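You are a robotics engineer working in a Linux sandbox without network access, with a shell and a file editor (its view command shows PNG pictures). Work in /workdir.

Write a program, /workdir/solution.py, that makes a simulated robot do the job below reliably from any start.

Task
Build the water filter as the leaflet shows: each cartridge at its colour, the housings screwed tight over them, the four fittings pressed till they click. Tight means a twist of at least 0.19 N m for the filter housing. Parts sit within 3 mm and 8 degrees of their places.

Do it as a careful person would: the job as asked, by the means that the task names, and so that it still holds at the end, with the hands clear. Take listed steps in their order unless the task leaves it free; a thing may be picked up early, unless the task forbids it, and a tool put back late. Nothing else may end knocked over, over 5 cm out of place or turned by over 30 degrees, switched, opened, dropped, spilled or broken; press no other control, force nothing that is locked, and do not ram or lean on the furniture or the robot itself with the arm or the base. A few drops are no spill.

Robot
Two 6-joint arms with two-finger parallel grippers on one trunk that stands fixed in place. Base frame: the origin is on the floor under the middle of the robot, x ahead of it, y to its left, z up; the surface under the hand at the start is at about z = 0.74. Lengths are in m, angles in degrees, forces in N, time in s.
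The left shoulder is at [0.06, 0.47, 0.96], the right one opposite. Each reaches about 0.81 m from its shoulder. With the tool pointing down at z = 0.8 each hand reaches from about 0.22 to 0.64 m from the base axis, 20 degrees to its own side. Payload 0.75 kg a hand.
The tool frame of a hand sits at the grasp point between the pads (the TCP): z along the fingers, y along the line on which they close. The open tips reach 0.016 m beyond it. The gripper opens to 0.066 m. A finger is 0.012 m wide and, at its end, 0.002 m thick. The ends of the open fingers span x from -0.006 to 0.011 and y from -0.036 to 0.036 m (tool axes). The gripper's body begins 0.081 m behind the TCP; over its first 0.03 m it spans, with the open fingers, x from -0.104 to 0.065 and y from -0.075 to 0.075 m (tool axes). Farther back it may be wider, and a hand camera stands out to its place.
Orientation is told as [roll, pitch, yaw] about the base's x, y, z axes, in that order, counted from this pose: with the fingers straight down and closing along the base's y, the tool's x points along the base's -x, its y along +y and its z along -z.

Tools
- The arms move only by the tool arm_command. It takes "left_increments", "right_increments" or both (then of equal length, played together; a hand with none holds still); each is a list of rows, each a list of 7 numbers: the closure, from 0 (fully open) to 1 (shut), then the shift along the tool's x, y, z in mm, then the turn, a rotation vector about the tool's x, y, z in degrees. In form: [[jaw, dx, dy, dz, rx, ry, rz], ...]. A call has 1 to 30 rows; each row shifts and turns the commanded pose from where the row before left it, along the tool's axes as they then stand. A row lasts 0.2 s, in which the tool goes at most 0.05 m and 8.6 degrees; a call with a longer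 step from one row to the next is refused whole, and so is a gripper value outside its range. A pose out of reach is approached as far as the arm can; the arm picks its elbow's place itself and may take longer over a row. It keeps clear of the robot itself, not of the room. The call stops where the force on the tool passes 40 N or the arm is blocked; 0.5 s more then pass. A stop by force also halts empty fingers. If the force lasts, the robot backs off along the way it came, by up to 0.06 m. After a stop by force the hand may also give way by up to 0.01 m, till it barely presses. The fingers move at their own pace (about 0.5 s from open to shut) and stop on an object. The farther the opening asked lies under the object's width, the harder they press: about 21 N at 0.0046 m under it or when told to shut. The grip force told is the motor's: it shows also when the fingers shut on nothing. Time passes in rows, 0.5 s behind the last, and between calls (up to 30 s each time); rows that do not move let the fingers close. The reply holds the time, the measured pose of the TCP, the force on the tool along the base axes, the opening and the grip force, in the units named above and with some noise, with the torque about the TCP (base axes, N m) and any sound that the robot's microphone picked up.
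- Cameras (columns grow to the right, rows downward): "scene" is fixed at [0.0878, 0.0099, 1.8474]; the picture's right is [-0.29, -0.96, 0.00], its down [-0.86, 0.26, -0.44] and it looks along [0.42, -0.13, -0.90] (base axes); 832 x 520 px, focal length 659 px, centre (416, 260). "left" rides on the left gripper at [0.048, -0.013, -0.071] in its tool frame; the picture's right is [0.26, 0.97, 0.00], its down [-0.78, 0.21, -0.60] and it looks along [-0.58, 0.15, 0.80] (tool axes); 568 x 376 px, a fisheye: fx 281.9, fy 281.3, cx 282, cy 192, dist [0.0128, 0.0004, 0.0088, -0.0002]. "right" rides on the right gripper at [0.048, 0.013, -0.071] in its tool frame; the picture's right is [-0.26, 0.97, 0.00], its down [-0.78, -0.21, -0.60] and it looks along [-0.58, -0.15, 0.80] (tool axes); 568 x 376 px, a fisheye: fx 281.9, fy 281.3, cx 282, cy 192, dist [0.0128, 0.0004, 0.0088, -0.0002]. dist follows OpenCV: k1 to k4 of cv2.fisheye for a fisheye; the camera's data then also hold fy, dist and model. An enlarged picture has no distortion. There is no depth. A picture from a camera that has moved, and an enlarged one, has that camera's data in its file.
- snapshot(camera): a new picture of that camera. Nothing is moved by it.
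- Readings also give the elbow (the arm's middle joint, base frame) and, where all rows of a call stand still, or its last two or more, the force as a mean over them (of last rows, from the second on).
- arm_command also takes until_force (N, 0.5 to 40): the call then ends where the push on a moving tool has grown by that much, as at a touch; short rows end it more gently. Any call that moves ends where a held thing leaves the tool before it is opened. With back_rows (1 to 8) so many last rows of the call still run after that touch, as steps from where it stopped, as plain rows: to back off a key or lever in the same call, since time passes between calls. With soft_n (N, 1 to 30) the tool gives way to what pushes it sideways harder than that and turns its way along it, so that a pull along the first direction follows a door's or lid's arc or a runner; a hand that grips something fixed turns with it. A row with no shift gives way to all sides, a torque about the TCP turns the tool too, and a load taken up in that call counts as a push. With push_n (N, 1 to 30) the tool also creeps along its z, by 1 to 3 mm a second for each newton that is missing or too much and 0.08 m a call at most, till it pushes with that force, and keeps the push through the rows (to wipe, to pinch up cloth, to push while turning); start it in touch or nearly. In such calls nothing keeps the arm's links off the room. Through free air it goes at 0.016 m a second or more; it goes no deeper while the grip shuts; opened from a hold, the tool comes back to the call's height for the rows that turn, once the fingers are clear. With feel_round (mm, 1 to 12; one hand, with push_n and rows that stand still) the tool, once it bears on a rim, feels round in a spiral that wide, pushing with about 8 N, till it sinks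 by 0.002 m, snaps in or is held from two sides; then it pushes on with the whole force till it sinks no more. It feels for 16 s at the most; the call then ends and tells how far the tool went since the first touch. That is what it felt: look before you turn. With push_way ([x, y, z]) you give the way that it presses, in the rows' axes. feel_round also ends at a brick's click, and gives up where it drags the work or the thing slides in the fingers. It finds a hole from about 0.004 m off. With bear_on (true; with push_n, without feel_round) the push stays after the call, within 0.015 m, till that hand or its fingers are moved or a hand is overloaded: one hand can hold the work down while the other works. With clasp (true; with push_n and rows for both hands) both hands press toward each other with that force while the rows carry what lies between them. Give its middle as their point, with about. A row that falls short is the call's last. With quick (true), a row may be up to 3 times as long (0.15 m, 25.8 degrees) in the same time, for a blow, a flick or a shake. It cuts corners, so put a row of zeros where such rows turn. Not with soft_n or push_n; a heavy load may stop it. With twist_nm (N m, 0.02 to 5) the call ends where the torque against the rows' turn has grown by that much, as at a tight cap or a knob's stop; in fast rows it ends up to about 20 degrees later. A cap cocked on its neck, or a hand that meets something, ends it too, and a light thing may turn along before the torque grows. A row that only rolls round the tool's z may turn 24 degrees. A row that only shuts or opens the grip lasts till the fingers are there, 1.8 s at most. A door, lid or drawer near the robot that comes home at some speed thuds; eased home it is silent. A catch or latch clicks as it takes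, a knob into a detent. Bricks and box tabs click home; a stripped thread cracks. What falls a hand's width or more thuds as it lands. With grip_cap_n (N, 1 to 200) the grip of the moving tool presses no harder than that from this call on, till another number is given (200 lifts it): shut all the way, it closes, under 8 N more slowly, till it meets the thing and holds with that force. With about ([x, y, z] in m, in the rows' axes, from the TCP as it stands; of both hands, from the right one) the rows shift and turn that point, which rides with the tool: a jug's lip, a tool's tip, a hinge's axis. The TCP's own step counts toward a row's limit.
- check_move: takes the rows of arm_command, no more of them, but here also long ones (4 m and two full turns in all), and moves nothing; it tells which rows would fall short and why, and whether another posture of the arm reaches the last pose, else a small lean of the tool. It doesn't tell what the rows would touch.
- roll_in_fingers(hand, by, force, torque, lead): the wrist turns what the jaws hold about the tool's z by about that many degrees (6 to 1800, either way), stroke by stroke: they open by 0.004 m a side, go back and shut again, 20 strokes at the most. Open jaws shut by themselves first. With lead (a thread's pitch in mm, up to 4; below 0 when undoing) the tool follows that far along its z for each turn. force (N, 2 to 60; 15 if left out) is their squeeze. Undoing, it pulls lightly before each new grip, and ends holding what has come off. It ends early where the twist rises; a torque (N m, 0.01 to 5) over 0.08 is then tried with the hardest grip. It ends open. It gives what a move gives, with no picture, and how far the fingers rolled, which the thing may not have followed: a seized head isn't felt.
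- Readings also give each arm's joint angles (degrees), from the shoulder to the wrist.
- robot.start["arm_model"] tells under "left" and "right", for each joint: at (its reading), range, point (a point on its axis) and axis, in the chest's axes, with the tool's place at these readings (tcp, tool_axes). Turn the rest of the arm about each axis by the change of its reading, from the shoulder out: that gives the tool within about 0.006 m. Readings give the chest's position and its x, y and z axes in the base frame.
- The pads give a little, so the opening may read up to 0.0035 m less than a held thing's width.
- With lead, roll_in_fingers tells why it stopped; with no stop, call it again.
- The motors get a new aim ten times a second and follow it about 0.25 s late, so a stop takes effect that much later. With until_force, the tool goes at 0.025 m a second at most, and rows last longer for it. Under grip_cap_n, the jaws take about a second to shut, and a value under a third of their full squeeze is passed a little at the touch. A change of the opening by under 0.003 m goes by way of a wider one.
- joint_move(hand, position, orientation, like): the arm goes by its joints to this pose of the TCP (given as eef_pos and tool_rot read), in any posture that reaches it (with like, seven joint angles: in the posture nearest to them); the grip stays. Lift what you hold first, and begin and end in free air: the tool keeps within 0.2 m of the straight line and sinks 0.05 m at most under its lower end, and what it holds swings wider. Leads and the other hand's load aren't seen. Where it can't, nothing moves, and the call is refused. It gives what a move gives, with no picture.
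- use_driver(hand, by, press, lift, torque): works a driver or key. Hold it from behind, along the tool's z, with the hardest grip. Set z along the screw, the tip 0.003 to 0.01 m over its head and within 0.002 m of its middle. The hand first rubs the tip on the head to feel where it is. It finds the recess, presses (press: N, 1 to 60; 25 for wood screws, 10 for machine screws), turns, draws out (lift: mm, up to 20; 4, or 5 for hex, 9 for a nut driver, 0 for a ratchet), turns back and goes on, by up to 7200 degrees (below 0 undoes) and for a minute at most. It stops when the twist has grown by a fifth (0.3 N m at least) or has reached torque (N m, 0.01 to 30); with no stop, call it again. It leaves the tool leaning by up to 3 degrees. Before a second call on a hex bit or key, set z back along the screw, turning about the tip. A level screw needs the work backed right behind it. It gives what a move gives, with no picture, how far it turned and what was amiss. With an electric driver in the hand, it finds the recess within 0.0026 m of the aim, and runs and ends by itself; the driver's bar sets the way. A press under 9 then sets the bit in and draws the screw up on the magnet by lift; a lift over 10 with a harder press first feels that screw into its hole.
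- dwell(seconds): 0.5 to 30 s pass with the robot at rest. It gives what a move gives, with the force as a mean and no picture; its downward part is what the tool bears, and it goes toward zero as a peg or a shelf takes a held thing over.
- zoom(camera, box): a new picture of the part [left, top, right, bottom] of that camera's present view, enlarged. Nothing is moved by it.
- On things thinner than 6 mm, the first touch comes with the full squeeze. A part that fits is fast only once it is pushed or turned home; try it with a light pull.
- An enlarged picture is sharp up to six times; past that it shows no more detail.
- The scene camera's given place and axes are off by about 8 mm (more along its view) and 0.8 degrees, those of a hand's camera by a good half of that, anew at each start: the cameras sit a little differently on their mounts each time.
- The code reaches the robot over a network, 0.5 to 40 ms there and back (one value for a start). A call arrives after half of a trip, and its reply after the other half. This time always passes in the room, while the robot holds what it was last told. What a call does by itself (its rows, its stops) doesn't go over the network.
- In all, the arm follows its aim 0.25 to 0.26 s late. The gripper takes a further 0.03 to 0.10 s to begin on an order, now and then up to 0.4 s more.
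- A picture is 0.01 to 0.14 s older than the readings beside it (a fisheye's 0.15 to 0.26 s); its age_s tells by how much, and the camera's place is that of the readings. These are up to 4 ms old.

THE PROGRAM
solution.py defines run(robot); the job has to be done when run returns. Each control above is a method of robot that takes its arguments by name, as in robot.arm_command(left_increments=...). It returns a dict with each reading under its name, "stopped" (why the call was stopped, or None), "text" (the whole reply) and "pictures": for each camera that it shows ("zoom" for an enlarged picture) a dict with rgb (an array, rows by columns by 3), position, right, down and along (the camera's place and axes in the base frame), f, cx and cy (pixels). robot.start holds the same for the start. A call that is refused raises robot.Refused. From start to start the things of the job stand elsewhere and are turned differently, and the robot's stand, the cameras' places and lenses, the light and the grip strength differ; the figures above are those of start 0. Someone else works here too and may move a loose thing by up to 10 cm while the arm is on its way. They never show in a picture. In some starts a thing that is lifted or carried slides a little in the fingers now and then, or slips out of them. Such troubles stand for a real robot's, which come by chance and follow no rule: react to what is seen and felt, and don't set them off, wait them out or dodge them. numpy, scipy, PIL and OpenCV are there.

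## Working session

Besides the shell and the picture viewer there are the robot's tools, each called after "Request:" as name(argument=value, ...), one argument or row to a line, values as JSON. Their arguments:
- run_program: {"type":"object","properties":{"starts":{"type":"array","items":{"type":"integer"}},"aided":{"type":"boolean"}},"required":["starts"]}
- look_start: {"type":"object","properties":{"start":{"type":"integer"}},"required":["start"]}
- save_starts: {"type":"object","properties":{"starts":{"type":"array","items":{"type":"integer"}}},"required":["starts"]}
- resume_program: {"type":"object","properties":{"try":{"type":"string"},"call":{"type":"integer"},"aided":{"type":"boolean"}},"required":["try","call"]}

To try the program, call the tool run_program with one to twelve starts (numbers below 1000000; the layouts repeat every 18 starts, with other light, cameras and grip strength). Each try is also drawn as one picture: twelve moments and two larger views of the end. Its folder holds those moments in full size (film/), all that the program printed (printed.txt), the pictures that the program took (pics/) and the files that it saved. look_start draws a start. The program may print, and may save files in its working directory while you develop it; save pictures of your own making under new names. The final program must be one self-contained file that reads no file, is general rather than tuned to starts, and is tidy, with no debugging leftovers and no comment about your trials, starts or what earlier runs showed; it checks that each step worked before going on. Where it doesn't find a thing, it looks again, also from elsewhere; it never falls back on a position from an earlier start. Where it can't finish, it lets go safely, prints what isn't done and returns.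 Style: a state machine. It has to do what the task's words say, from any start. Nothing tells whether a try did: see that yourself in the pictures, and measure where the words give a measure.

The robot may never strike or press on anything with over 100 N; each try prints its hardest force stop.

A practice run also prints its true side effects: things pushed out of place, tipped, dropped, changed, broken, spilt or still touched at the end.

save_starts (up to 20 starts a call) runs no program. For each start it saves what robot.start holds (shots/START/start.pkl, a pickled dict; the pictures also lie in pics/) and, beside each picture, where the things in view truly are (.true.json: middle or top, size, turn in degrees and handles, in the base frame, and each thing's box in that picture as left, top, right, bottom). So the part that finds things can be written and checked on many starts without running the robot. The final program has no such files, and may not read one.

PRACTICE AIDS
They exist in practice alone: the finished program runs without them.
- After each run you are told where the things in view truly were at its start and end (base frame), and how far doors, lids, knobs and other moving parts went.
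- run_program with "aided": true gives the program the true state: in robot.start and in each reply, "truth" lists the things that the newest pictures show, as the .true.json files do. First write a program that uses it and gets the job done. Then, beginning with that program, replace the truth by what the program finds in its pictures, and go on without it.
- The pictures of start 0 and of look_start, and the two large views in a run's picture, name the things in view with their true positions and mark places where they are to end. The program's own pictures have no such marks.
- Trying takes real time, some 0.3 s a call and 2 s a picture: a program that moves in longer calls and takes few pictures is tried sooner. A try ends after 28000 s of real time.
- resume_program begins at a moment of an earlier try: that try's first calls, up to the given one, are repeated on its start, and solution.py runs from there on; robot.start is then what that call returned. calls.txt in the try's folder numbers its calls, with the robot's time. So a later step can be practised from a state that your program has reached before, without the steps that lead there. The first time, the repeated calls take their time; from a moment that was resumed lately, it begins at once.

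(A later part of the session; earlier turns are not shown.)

View /workdir/pics/a.png

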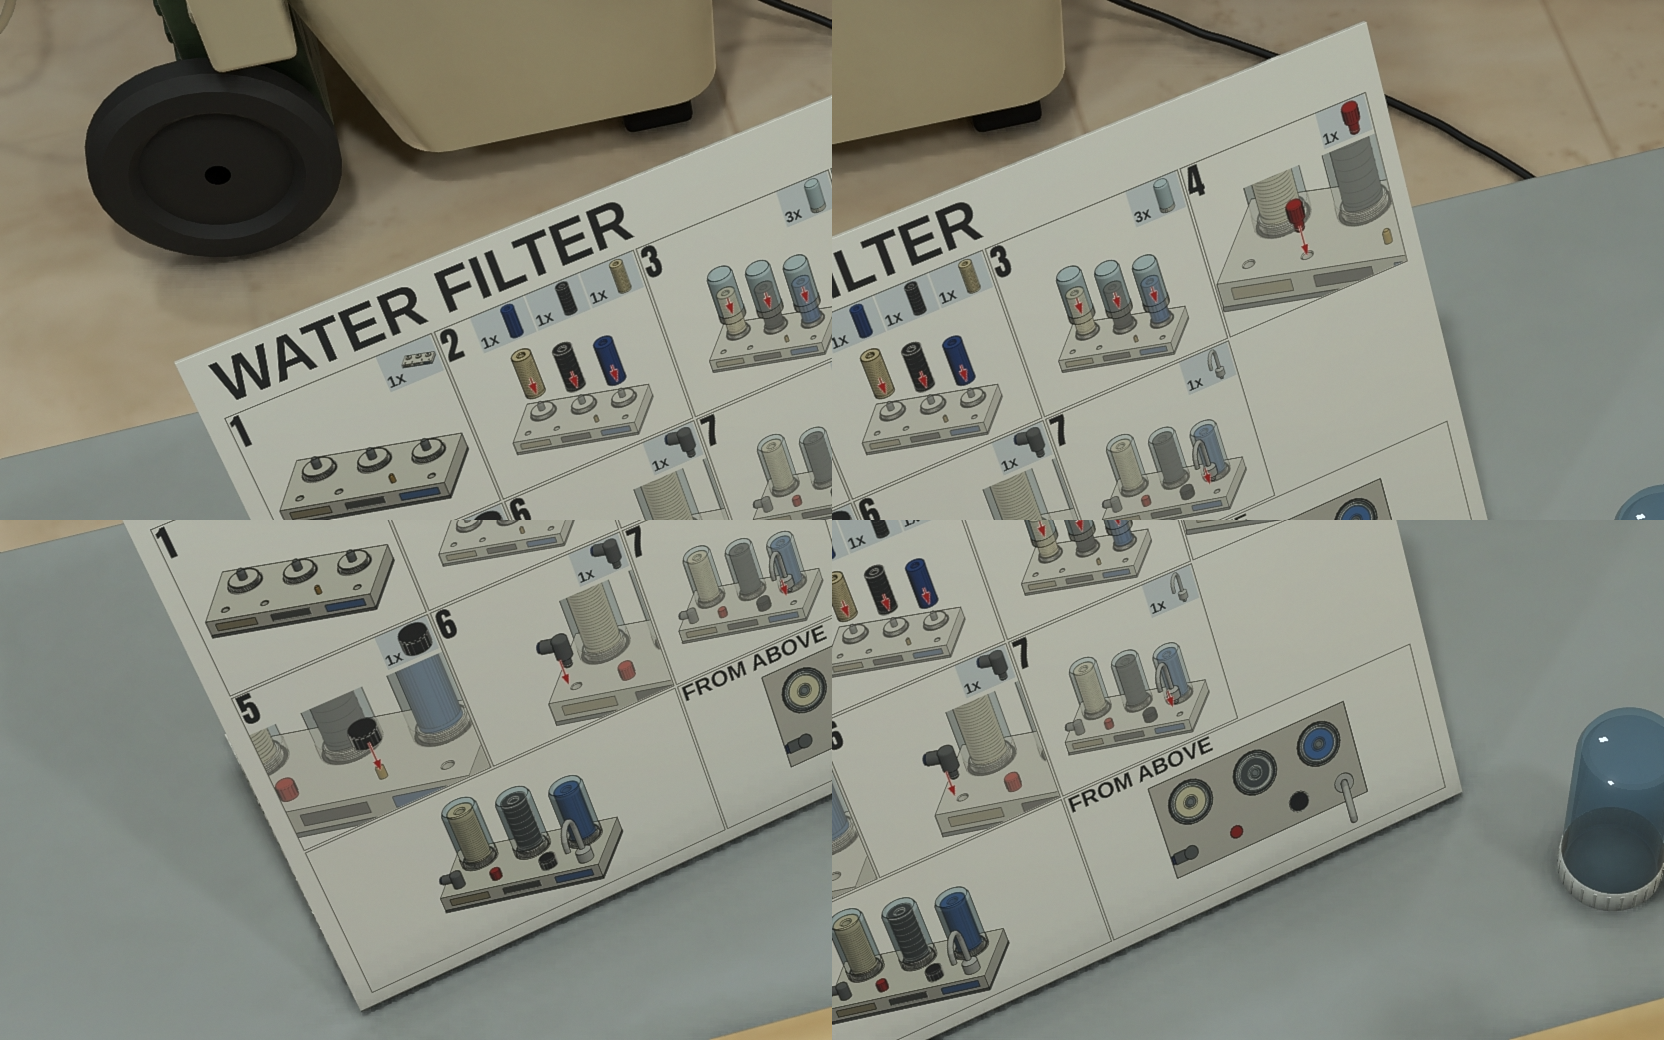

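View /workdir/pics/b.png

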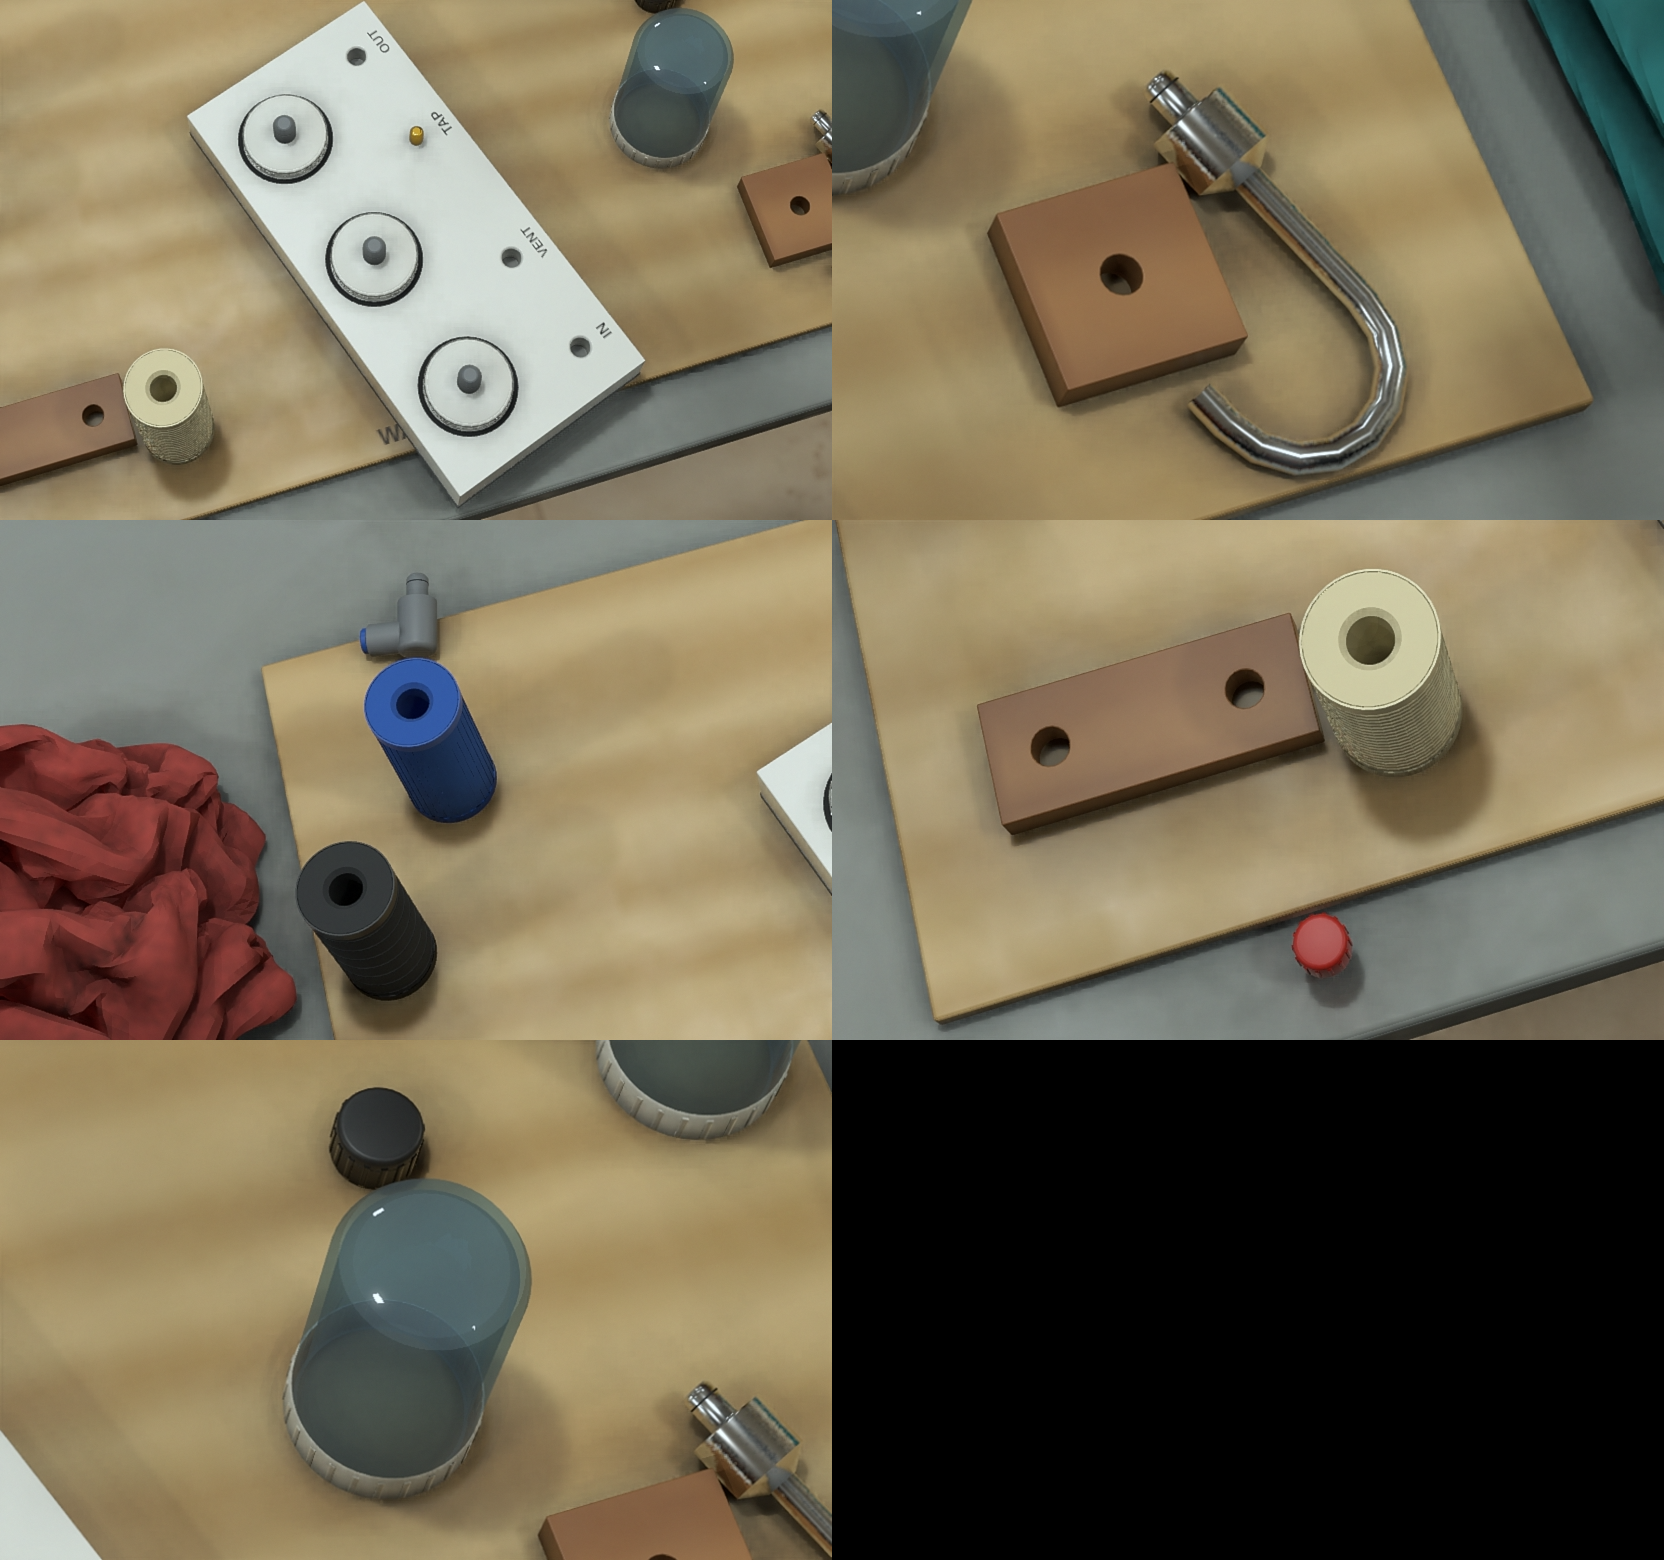

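```bash
cd /workdir
cat > solution.py <<'E'
import numpy as np, pickle, time, os, sys
def run(robot):
    def show(r,t):
        print(f'{time.time()-t:.2f}s', r.get('time_s'), r.get('right_eef_pos'), r.get('right_tool_rot'), r.get('right_contact_force'), r.get('right_joint angles'), r.get('right_finger_gap'), r.get('right_finger_force'), r['stopped'], list(r.get('pictures',{}).keys()))
    def cmd(rows,**k):
        t=time.time(); r=robot.arm_command(right_increments=rows,**k); show(r,t); return r
    r=cmd([[0,0,0,0,0,0,0]]); print(r['text']); print(r.keys())
    cmd([[0,0,0,0,0,0,0]])
    cmd([[0,0,0,10,0,0,0]]*5)
    cmd([[0,0,0,0,0,0,0]])
    for i in range(6): cmd([[0,0,1,0,0,0,0]])
    for i in range(8): cmd([[0,0,-1,0,0,0,0]])
    for i in range(6): cmd([[0,0,0,-2,0,0,0]])
    for i in range(6): cmd([[0,0,0,2,0,0,0]])
    cmd([[0,0,0,0,0,0,0]]*30)
    t=time.time(); r=robot.dwell(seconds=1); show(r,t)
    t=time.time(); r=robot.snapshot(camera='right'); show(r,t); print(r['text'])
    t=time.time(); r=robot.check_move(right_increments=[[0,-400,0,0,0,0,0]]); show(r,t); print(r['text'])
    t=time.time(); r=robot.joint_move(hand='right',position=[0.4,-0.2,1.0],orientation=[0,0,0]); show(r,t); print(r['text'])
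    cmd([[1,0,0,0,0,0,0]])
    r=robot.snapshot(camera='right')
    r=robot.zoom(camera='right',box=[184,88,384,220])
    print({k:(v if k!='rgb' else v.shape) for k,v in r['pictures']['zoom'].items()})
    r=robot.zoom(camera='right',box=[0,0,568,376])
    print({k:(v if k!='rgb' else v.shape) for k,v in r['pictures']['zoom'].items()})
E
```

```text
(no output)
```

Request:
run_program(
  starts=[0],
)

```text
start 0: the program ran to its end; ended at 33 s after 39 calls; force stops 0; side effects: none; picture: runs/003_start0/film.png
truly, at the start (base frame, m): filter base middle [0.417, -0.107, 0.778], turned 19.0 degrees; sediment cartridge middle [0.359, 0.043, 0.795], turned -155.0 degrees; carbon cartridge middle [0.497, 0.166, 0.795], turned 13.0 degrees; fine cartridge middle [0.569, 0.124, 0.795], turned 22.0 degrees; filter housing middle [0.45, -0.27, 0.804], turned 97.0 degrees; filter housing middle [0.53, -0.4, 0.804], turned -90.0 degrees; filter housing middle [0.738, -0.334, 0.795], turned 111.0 degrees; vent stopper middle [0.296, 0.081, 0.754], turned -150.0 degrees; tap knob middle [0.528, -0.297, 0.758], turned -172.0 degrees; inlet elbow middle [0.651, 0.129, 0.757], turned -102.0 degrees; spout middle [0.365, -0.357, 0.759], turned 12.0 degrees; folded teal t-shirt middle [0.423, -0.558, 0.771], turned -89.0 degrees; folded teal t-shirt middle [0.416, -0.553, 0.75], turned -91.0 degrees; red long-sleeved top middle [0.55, 0.298, 0.768], its own corners (two of the hem, then the upper outer ends) [[0.563, 0.214, 0.744], [0.519, 0.223, 0.741], [0.477, 0.302, 0.755], [0.548, 0.358, 0.755]], the middle of its top edge [0.469, 0.319, 0.753], 15% lying open; water filter parts board middle [0.48, -0.12, 0.752], turned -90.0 degrees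; yellow t-shirt middle [0.643, -0.545, 0.769], its own corners (two of the hem, then the upper outer ends) [[0.692, -0.565, 0.742], [0.626, -0.56, 0.741], [0.558, -0.565, 0.741], [0.709, -0.507, 0.741]], the middle of its top edge [0.589, -0.53, 0.762], 20% lying open
truly, at the end (base frame, m): filter base middle [0.417, -0.107, 0.778], turned 19.0 degrees; sediment cartridge middle [0.359, 0.043, 0.795], turned -155.0 degrees; carbon cartridge middle [0.497, 0.166, 0.795], turned 13.0 degrees; fine cartridge middle [0.569, 0.124, 0.795], turned 22.0 degrees; filter housing middle [0.45, -0.27, 0.804], turned 97.0 degrees; filter housing middle [0.53, -0.4, 0.804], turned -90.0 degrees; filter housing middle [0.738, -0.334, 0.795], turned 111.0 degrees; vent stopper middle [0.296, 0.081, 0.754], turned -150.0 degrees; inlet elbow middle [0.651, 0.129, 0.757], turned -102.0 degrees; spout middle [0.365, -0.357, 0.759], turned 12.0 degrees; water filter parts board middle [0.48, -0.12, 0.752], turned -90.0 degrees; red long-sleeved top middle [0.55, 0.298, 0.768], its own corners (two of the hem, then the upper outer ends) [[0.563, 0.214, 0.744], [0.519, 0.223, 0.741], [0.477, 0.302, 0.755], [0.548, 0.358, 0.755]], the middle of its top edge [0.469, 0.319, 0.753], 15% lying open; folded teal t-shirt middle [0.423, -0.558, 0.771], turned -89.0 degrees; folded teal t-shirt middle [0.416, -0.553, 0.75], turned -91.0 degrees
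 0.1] [1.9, 1.5, 2.7] [16.4, -0.8, 0.0, 100.1, -0.2, 80.9, 16.3] 0.0658 0.1 None []
1.42s 21.0 [0.3967, -0.3713, 1.0121] [-0.2, 0.0, 0.1] [2.7, 1.4, 3.0] [16.4, -0.8, 0.0, 100.2, -0.2, 80.7, 16.3] 0.0658 0.1 None []
0.76s 21.7 [0.396, -0.3713, 1.0102] [-0.2, 0.1, 0.1] [2.2, 1.0, 2.2] [16.4, -0.8, 0.0, 100.6, -0.2, 80.4, 16.3] 0.0658 0.0 None []
0.70s 22.5 [0.3963, -0.3712, 1.0081] [-0.2, -0.1, 0.1] [2.5, 0.7, 3.0] [16.4, -0.8, 0.0, 101.0, -0.2, 79.9, 16.3] 0.0658 0.0 None []
4.11s 29.0 [0.3959, -0.3716, 1.0067] [-0.2, 0.1, 0.1] [1.4, 0.6, 0.9] [16.4, -0.8, 0.0, 101.2, -0.1, 79.8, 16.3] 0.0658 0.0 None []
1.78s 30.5 [0.3958, -0.3717, 1.0065] [-0.2, 0.1, 0.1] [-0.5, 0.1, 1.1] [16.4, -0.8, 0.0, 101.2, -0.1, 79.7, 16.3] 0.0658 0.0 None []
1.81s None None None None None None None None ['right']
taken
0.21s None None None None None None None None []
right hand would fall short: row 1 (row 1: the arm is stretched; short by 0.194 m and 0.0 degrees; no clear posture reaches the last pose from here)
0.92s 31.7 [0.3989, -0.2034, 0.9946] [-0.6, 0.6, -0.1] [-5.7, -4.0, -2.7] [38.2, 15.3, 0.0, 82.3, -0.1, 83.3, 38.3] 0.0658 0.0 None []
time_s: 31.7
left_eef_pos: [0.3954, 0.6051, 0.9642]
left_tool_rot: [-0.9, 1.8, 0.1]
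left_contact_force: [0.6, 0.2, 0.0]
left_wrist_torque: [-0.02, 0.08, 0.0]
left_finger_gap: 0.0661
left_finger_force: 0.0
left_joint angles: [-22.0, 4.5, 0.0, 103.1, 0.1, 74.5, -22.0]
left_elbow: [0.1374, 0.4999, 1.2541]
right_eef_pos: [0.3989, -0.2034, 0.9946]
right_tool_rot: [-0.6, 0.6, -0.1]
right_contact_force: [-5.7, -4.0, -2.7]
right_wrist_torque: [0.09, -0.13, 0.03]
right_finger_gap: 0.0658
right_finger_force: 0.0
right_joint angles: [38.2, 15.3, 0.0, 82.3, -0.1, 83.3, 38.3]
right_elbow: [0.1669, -0.3837, 1.2346]
chest position: [-0.0001, -0.0, 0.96]
chest axes: [[1.0, 0.0, 0.0], [0.0, 1.0, 0.0], [0.0, 0.0, 1.0]]
0.88s 32.8 [0.3987, -0.2021, 0.9943] [-0.6, 0.6, 0.0] [-2.9, -2.2, 0.1] [38.4, 15.5, 0.0, 82.0, -0.1, 83.4, 38.4] 0.0 15.1 None []
{'position': array([ 0.3514, -0.1884,  1.0656]), 'right': array([ 0.2571,  0.9663, -0.0126]), 'down': array([ 0.7828, -0.2006,  0.5891]), 'along': array([ 0.5668, -0.1613, -0.8079]), 'f': 732.1, 'cx': 277.5, 'cy': 393.8, 'age_s': 0.173, 'rgb': (568, 568, 3)}
{'position': array([ 0.3514, -0.1884,  1.0656]), 'right': array([ 0.2571,  0.9663, -0.0126]), 'down': array([ 0.7828, -0.2006,  0.5891]), 'along': array([ 0.5668, -0.1613, -0.8079]), 'f': 132.5, 'cx': 283.8, 'cy': 283.8, 'age_s': 0.179, 'rgb': (568, 568, 3)}
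```

```bash
cd /workdir; d=$(ls -d runs/* | tail -1); cat $d/printed.txt; ls $d/pics | wc -l; ls $d/pics | tail
```

```text
0.53s 0.8 [0.3953, -0.3698, 1.0544] [-0.3, 0.3, 0.1] [1.6, -1.0, 0.9] [16.8, -1.5, 0.0, 92.9, -0.2, 89.1, 16.6] 0.0658 0.0 None []
time_s: 0.8
left_eef_pos: [0.3955, 0.6048, 0.9644]
left_tool_rot: [-0.8, 1.9, 0.1]
left_contact_force: [1.0, -0.9, 0.8]
left_mean force: [0.59, 0.14, 0.54]
left_wrist_torque: [0.01, 0.1, 0.02]
left_finger_gap: 0.0661
left_finger_force: 0.1
left_joint angles: [-21.9, 4.5, 0.0, 103.0, 0.0, 74.6, -21.9]
left_elbow: [0.1374, 0.4999, 1.2541]
right_eef_pos: [0.3953, -0.3698, 1.0544]
right_tool_rot: [-0.3, 0.3, 0.1]
right_contact_force: [1.6, -1.0, 0.9]
right_mean force: [0.82, 0.03, 1.08]
right_wrist_torque: [0.03, 0.1, 0.01]
right_finger_gap: 0.0658
right_finger_force: 0.0
right_joint angles: [16.8, -1.5, 0.0, 92.9, -0.2, 89.1, 16.6]
right_elbow: [0.1095, -0.4557, 1.2593]
right joints allow a turn about the tool's z of: [150.0, -190.0]
chest position: [-0.0001, -0.0, 0.96]
chest axes: [[1.0, 0.0, 0.0], [0.0, 1.0, 0.0], [0.0, 0.0, 1.0]]
dict_keys(['stopped', 'text', 'time_s', 'left_eef_pos', 'left_tool_rot', 'left_contact_force', 'left_mean force', 'left_wrist_torque', 'left_finger_gap', 'left_finger_force', 'left_joint angles', 'left_elbow', 'right_eef_pos', 'right_tool_rot', 'right_contact_force', 'right_mean force', 'right_wrist_torque', 'right_finger_gap', 'right_finger_force', 'right_joint angles', 'right_elbow', "right joints allow a turn about the tool's z of", 'chest position', 'chest axes', 'pictures'])
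0.46s 1.5 [0.3952, -0.3698, 1.0544] [-0.3, 0.3, 0.1] [1.2, 0.0, 1.1] [16.8, -1.5, 0.0, 92.9, -0.2, 89.1, 16.6] 0.0658 0.1 None []
0.89s 3.0 [0.3964, -0.3695, 1.0111] [-0.1, -0.4, 0.1] [0.8, -0.1, 2.7] [16.7, -1.1, 0.0, 100.7, -0.2, 80.0, 16.6] 0.0658 0.0 None []
0.51s 3.7 [0.3964, -0.3695, 1.0107] [-0.1, -0.4, 0.1] [0.8, -0.2, 2.6] [16.7, -1.0, 0.0, 100.8, -0.2, 79.9, 16.6] 0.0658 0.1 None []
0.51s 4.4 [0.3965, -0.3698, 1.0106] [-0.1, -0.4, 0.1] [0.4, 0.5, 2.9] [16.7, -1.0, 0.0, 100.8, -0.2, 79.9, 16.6] 0.0658 0.2 None []
0.52s 5.2 [0.3961, -0.3688, 1.0089] [-0.1, -0.4, 0.2] [1.6, -0.6, 3.1] [16.9, -1.0, 0.0, 101.0, -0.2, 79.7, 16.7] 0.0658 0.0 None []
1.19s 5.9 [0.3959, -0.3684, 1.0085] [-0.1, -0.3, 0.2] [-1.1, -1.2, 0.9] [17.0, -0.9, 0.0, 101.0, -0.2, 79.7, 16.7] 0.0658 0.0 None []
0.48s 6.6 [0.3955, -0.3676, 1.0088] [-0.1, -0.3, 0.2] [1.2, 0.0, 2.4] [17.1, -0.9, 0.0, 101.0, -0.2, 79.7, 16.9] 0.0658 0.0 None []
0.49s 7.3 [0.3953, -0.3661, 1.0085] [-0.1, -0.2, 0.2] [-2.8, -0.6, 1.0] [17.3, -0.9, 0.0, 101.0, -0.2, 79.7, 17.1] 0.0658 0.0 None []
0.48s 8.0 [0.3951, -0.3656, 1.0084] [-0.1, -0.2, 0.2] [-1.3, -1.9, 1.4] [17.4, -0.8, 0.0, 101.0, -0.2, 79.7, 17.2] 0.0658 0.1 None []
0.47s 8.8 [0.3949, -0.3653, 1.0082] [-0.1, -0.2, 0.2] [-1.4, -0.9, 0.7] [17.5, -0.8, 0.0, 101.0, -0.2, 79.7, 17.3] 0.0658 0.1 None []
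0.46s 9.5 [0.3949, -0.3653, 1.0082] [-0.1, -0.2, 0.2] [-1.2, 0.7, 0.4] [17.5, -0.8, 0.0, 101.0, -0.2, 79.7, 17.3] 0.0658 0.1 None []
0.54s 10.2 [0.395, -0.3661, 1.0079] [-0.1, -0.2, 0.2] [0.5, -0.7, 2.1] [17.3, -0.8, 0.0, 101.0, -0.2, 79.7, 17.1] 0.0658 0.0 None []
1.23s 10.9 [0.3954, -0.367, 1.0078] [-0.2, -0.2, 0.2] [0.0, 0.9, 2.0] [17.2, -0.8, 0.0, 101.1, -0.2, 79.7, 17.0] 0.0658 0.0 None []
0.58s 11.7 [0.3955, -0.3678, 1.0077] [-0.2, -0.1, 0.2] [-0.4, 0.9, 0.4] [17.1, -0.8, 0.0, 101.1, -0.2, 79.7, 16.9] 0.0658 0.0 None []
0.51s 12.4 [0.3958, -0.3686, 1.0076] [-0.2, -0.1, 0.2] [1.3, 0.3, 2.2] [16.9, -0.8, 0.0, 101.1, -0.2, 79.7, 16.7] 0.0658 0.0 None []
0.56s 13.1 [0.3961, -0.3703, 1.0075] [-0.2, -0.1, 0.1] [1.7, 1.1, 1.7] [16.6, -0.8, 0.0, 101.1, -0.2, 79.7, 16.5] 0.0658 0.0 None []
0.58s 13.8 [0.396, -0.3705, 1.0074] [-0.2, -0.1, 0.1] [0.8, 1.1, 1.6] [16.6, -0.8, 0.0, 101.1, -0.2, 79.7, 16.5] 0.0658 0.1 None []
0.61s 14.5 [0.396, -0.3713, 1.0073] [-0.2, 0.0, 0.1] [-1.9, 0.3, -1.0] [16.5, -0.8, 0.0, 101.2, -0.2, 79.8, 16.3] 0.0658 0.1 None []
0.62s 15.2 [0.3947, -0.372, 1.0073] [-0.3, 0.4, 0.1] [-1.0, -0.2, -0.9] [16.4, -0.8, 0.0, 101.1, -0.2, 80.1, 16.3] 0.0658 0.0 None []
1.31s 16.0 [0.3936, -0.372, 1.0075] [-0.4, 0.7, 0.1] [-4.3, -1.7, -3.7] [16.4, -0.8, 0.0, 101.1, -0.2, 80.5, 16.3] 0.0658 0.0 None []
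0.61s 16.7 [0.3932, -0.3724, 1.0083] [-0.4, 0.8, 0.1] [-2.9, -0.8, -4.0] [16.4, -0.8, 0.0, 101.0, -0.2, 80.8, 16.3] 0.0658 0.0 None []
0.66s 17.4 [0.3936, -0.3722, 1.0097] [-0.4, 0.8, 0.1] [-2.9, -1.1, -3.4] [16.4, -0.8, 0.0, 100.7, -0.2, 81.1, 16.3] 0.0658 0.0 None []
0.68s 18.1 [0.3941, -0.3719, 1.0124] [-0.4, 0.8, 0.1] [-3.6, -1.1, -3.3] [16.4, -0.8, 0.0, 100.2, -0.2, 81.6, 16.3] 0.0658 0.2 None []
0.70s 18.9 [0.3942, -0.3719, 1.0126] [-0.4, 0.8, 0.1] [-0.1, 0.3, -0.1] [16.4, -0.8, 0.0, 100.1, -0.2, 81.6, 16.3] 0.0658 0.0 None []
0.70s 19.6 [0.3947, -0.3718, 1.0125] [-0.4, 0.6, 0.1] [-0.5, 0.7, -0.4] [16.4, -0.8, 0.0, 100.1, -0.2, 81.4, 16.3] 0.0658 0.1 None []
0.71s 20.3 [0.3964, -0.3714, 1.0126] [-0.2, 0.1, 0.1] [1.9, 1.5, 2.7] [16.4, -0.8, 0.0, 100.1, -0.2, 80.9, 16.3] 0.0658 0.1 None []
1.42s 21.0 [0.3967, -0.3713, 1.0121] [-0.2, 0.0, 0.1] [2.7, 1.4, 3.0] [16.4, -0.8, 0.0, 100.2, -0.2, 80.7, 16.3] 0.0658 0.1 None []
0.76s 21.7 [0.396, -0.3713, 1.0102] [-0.2, 0.1, 0.1] [2.2, 1.0, 2.2] [16.4, -0.8, 0.0, 100.6, -0.2, 80.4, 16.3] 0.0658 0.0 None []
0.70s 22.5 [0.3963, -0.3712, 1.0081] [-0.2, -0.1, 0.1] [2.5, 0.7, 3.0] [16.4, -0.8, 0.0, 101.0, -0.2, 79.9, 16.3] 0.0658 0.0 None []
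4.11s 29.0 [0.3959, -0.3716, 1.0067] [-0.2, 0.1, 0.1] [1.4, 0.6, 0.9] [16.4, -0.8, 0.0, 101.2, -0.1, 79.8, 16.3] 0.0658 0.0 None []
1.78s 30.5 [0.3958, -0.3717, 1.0065] [-0.2, 0.1, 0.1] [-0.5, 0.1, 1.1] [16.4, -0.8, 0.0, 101.2, -0.1, 79.7, 16.3] 0.0658 0.0 None []
1.81s None None None None None None None None ['right']
taken
0.21s None None None None None None None None []
right hand would fall short: row 1 (row 1: the arm is stretched; short by 0.194 m and 0.0 degrees; no clear posture reaches the last pose from here)
0.92s 31.7 [0.3989, -0.2034, 0.9946] [-0.6, 0.6, -0.1] [-5.7, -4.0, -2.7] [38.2, 15.3, 0.0, 82.3, -0.1, 83.3, 38.3] 0.0658 0.0 None []
time_s: 31.7
left_eef_pos: [0.3954, 0.6051, 0.9642]
left_tool_rot: [-0.9, 1.8, 0.1]
left_contact_force: [0.6, 0.2, 0.0]
left_wrist_torque: [-0.02, 0.08, 0.0]
left_finger_gap: 0.0661
left_finger_force: 0.0
left_joint angles: [-22.0, 4.5, 0.0, 103.1, 0.1, 74.5, -22.0]
left_elbow: [0.1374, 0.4999, 1.2541]
right_eef_pos: [0.3989, -0.2034, 0.9946]
right_tool_rot: [-0.6, 0.6, -0.1]
right_contact_force: [-5.7, -4.0, -2.7]
right_wrist_torque: [0.09, -0.13, 0.03]
right_finger_gap: 0.0658
right_finger_force: 0.0
right_joint angles: [38.2, 15.3, 0.0, 82.3, -0.1, 83.3, 38.3]
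right_elbow: [0.1669, -0.3837, 1.2346]
chest position: [-0.0001, -0.0, 0.96]
chest axes: [[1.0, 0.0, 0.0], [0.0, 1.0, 0.0], [0.0, 0.0, 1.0]]
0.88s 32.8 [0.3987, -0.2021, 0.9943] [-0.6, 0.6, 0.0] [-2.9, -2.2, 0.1] [38.4, 15.5, 0.0, 82.0, -0.1, 83.4, 38.4] 0.0 15.1 None []
{'position': array([ 0.3514, -0.1884,  1.0656]), 'right': array([ 0.2571,  0.9663, -0.0126]), 'down': array([ 0.7828, -0.2006,  0.5891]), 'along': array([ 0.5668, -0.1613, -0.8079]), 'f': 732.1, 'cx': 277.5, 'cy': 393.8, 'age_s': 0.173, 'rgb': (568, 568, 3)}
{'position': array([ 0.3514, -0.1884,  1.0656]), 'right': array([ 0.2571,  0.9663, -0.0126]), 'down': array([ 0.7828, -0.2006,  0.5891]), 'along': array([ 0.5668, -0.1613, -0.8079]), 'f': 132.5, 'cx': 283.8, 'cy': 283.8, 'age_s': 0.179, 'rgb': (568, 568, 3)}
14
000_scene.json
000_scene.png
038_right.json
038_right.png
042_right.json
042_right.png
043_zoom.json
043_zoom.png
044_zoom.json
044_zoom.png
```

```bash
cd /workdir; cat > mont.py <<'E'
import sys
from PIL import Image
def mont(fs,out,cols=2,scale=1.0):
    ims=[Image.open(f).convert('RGB') for f in fs]
    ims=[i.resize((int(i.width*scale),int(i.height*scale)),Image.LANCZOS) for i in ims]
    w=max(i.width for i in ims);h=max(i.height for i in ims)
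    W=Image.new('RGB',(w*cols,h*((len(ims)+cols-1)//cols)))
    for k,i in enumerate(ims): W.paste(i,((k%cols)*w,(k//cols)*h))
    W.save(out)
if __name__=='__main__':
    mont(sys.argv[4:],sys.argv[1],int(sys.argv[2]),float(sys.argv[3]))
E
python3 mont.py pics/a.png 2 1 runs/003_start0/pics/0{38_right,42_right,43_zoom,44_zoom}.png
```

```text
(no output)
```

View /workdir/pics/a.png

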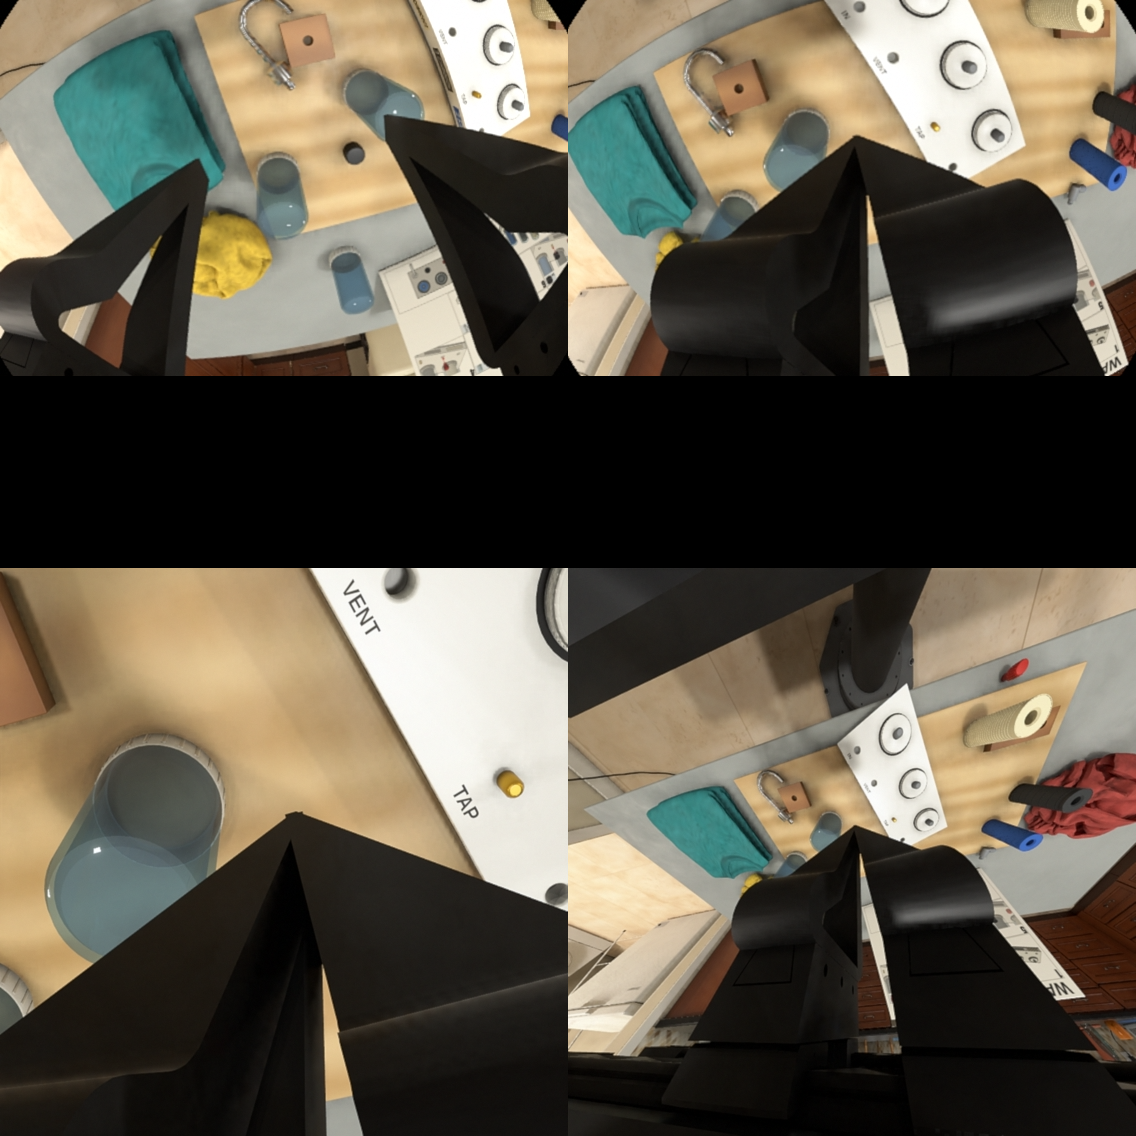

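View /workdir/runs/003_start0/film.png

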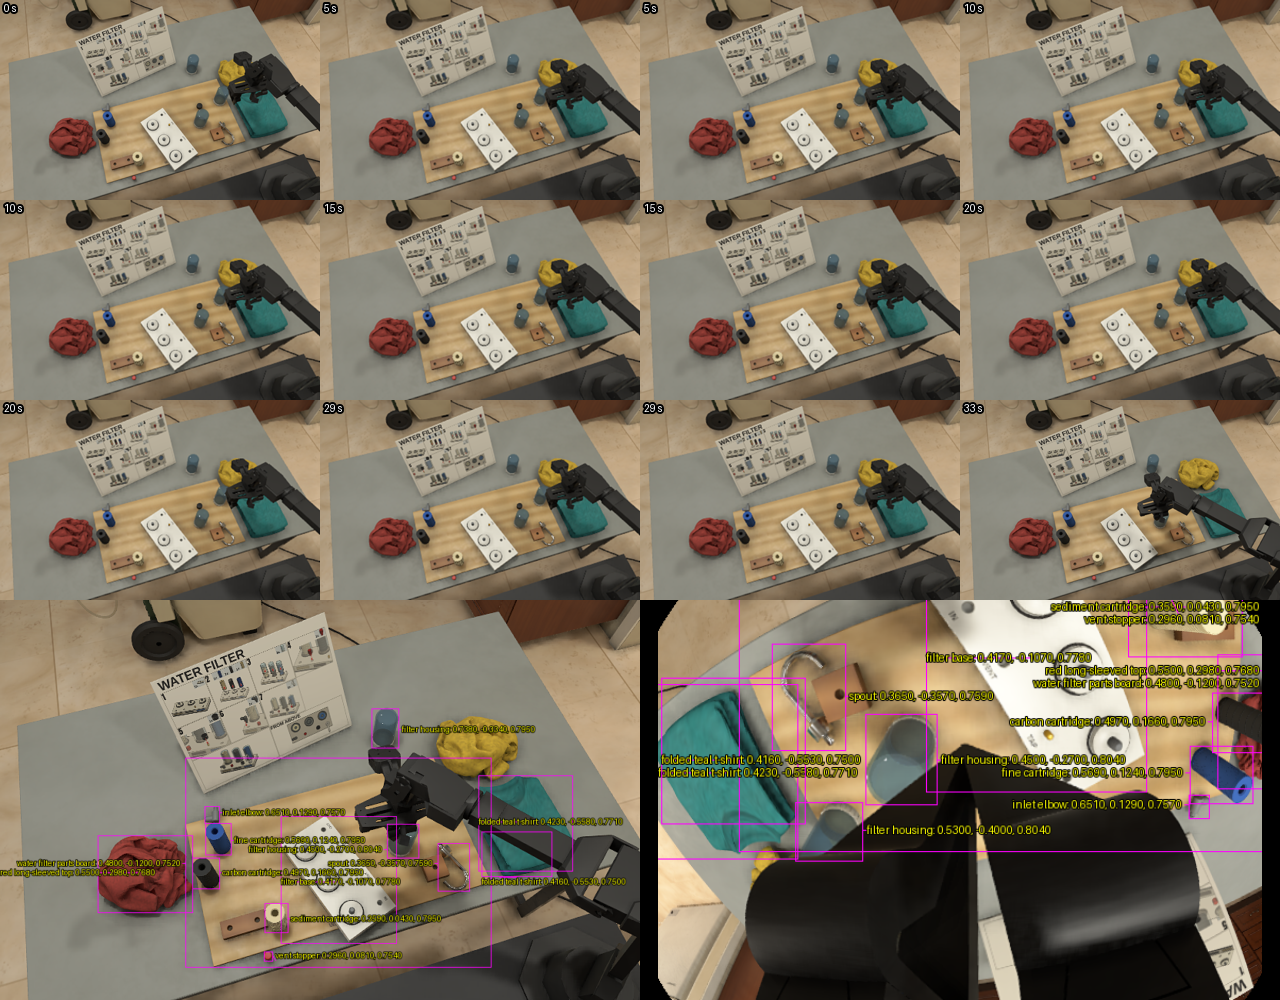

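```bash
cd /workdir; cat > solution.py <<'E'
import numpy as np, pickle, time, os, sys
from scipy.spatial.transform import Rotation as Rot
R0=np.diag([-1.,1,-1])
def rpy(R): return Rot.from_matrix(R@R0.T).as_euler('xyz',degrees=True).tolist()
def proj(c,p):
    d=np.array(p)-c['position']; return np.array([d@c['right'],d@c['down']])/(d@c['along'])*c['f']+[c['cx'],c['cy']]
def run(robot):
    print('T0',time.time())
    sc=robot.start['pictures']['scene']
    P=np.array([0.62,-0.2,1.12])
    v=P-np.array([0.06,0.02,0])-sc['position']; v/=np.linalg.norm(v)
    z=np.array([0.9,0.42,0]); z-=v*(z@v); z/=np.linalg.norm(z)
    out=[]
    for jaw,rolls in ((0,(0,90,170)),(1,(-90,0))):
      robot.arm_command(right_increments=[[jaw,0,0,0,0,0,0]])
      for roll in rolls:
        R=np.c_[v,np.cross(z,v),z]@Rot.from_euler('z',roll,degrees=True).as_matrix()
        try: r=robot.joint_move(hand='right',position=P.tolist(),orientation=rpy(R))
        except robot.Refused as e: print(e); continue
        r=robot.dwell(seconds=0.5)
        u=proj(sc,P-0.09*z)
        q=robot.zoom(camera='scene',box=[u[0]-160,u[1]-130,u[0]+160,u[1]+130])
        out.append((r,q['pictures']['zoom']))
        print(r['right_eef_pos'],r['right_tool_rot'],r['right_joint angles'])
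    pickle.dump(out,open('grip.pkl','wb'))
    print('T1',time.time())
E
```

```text
(no output)
```

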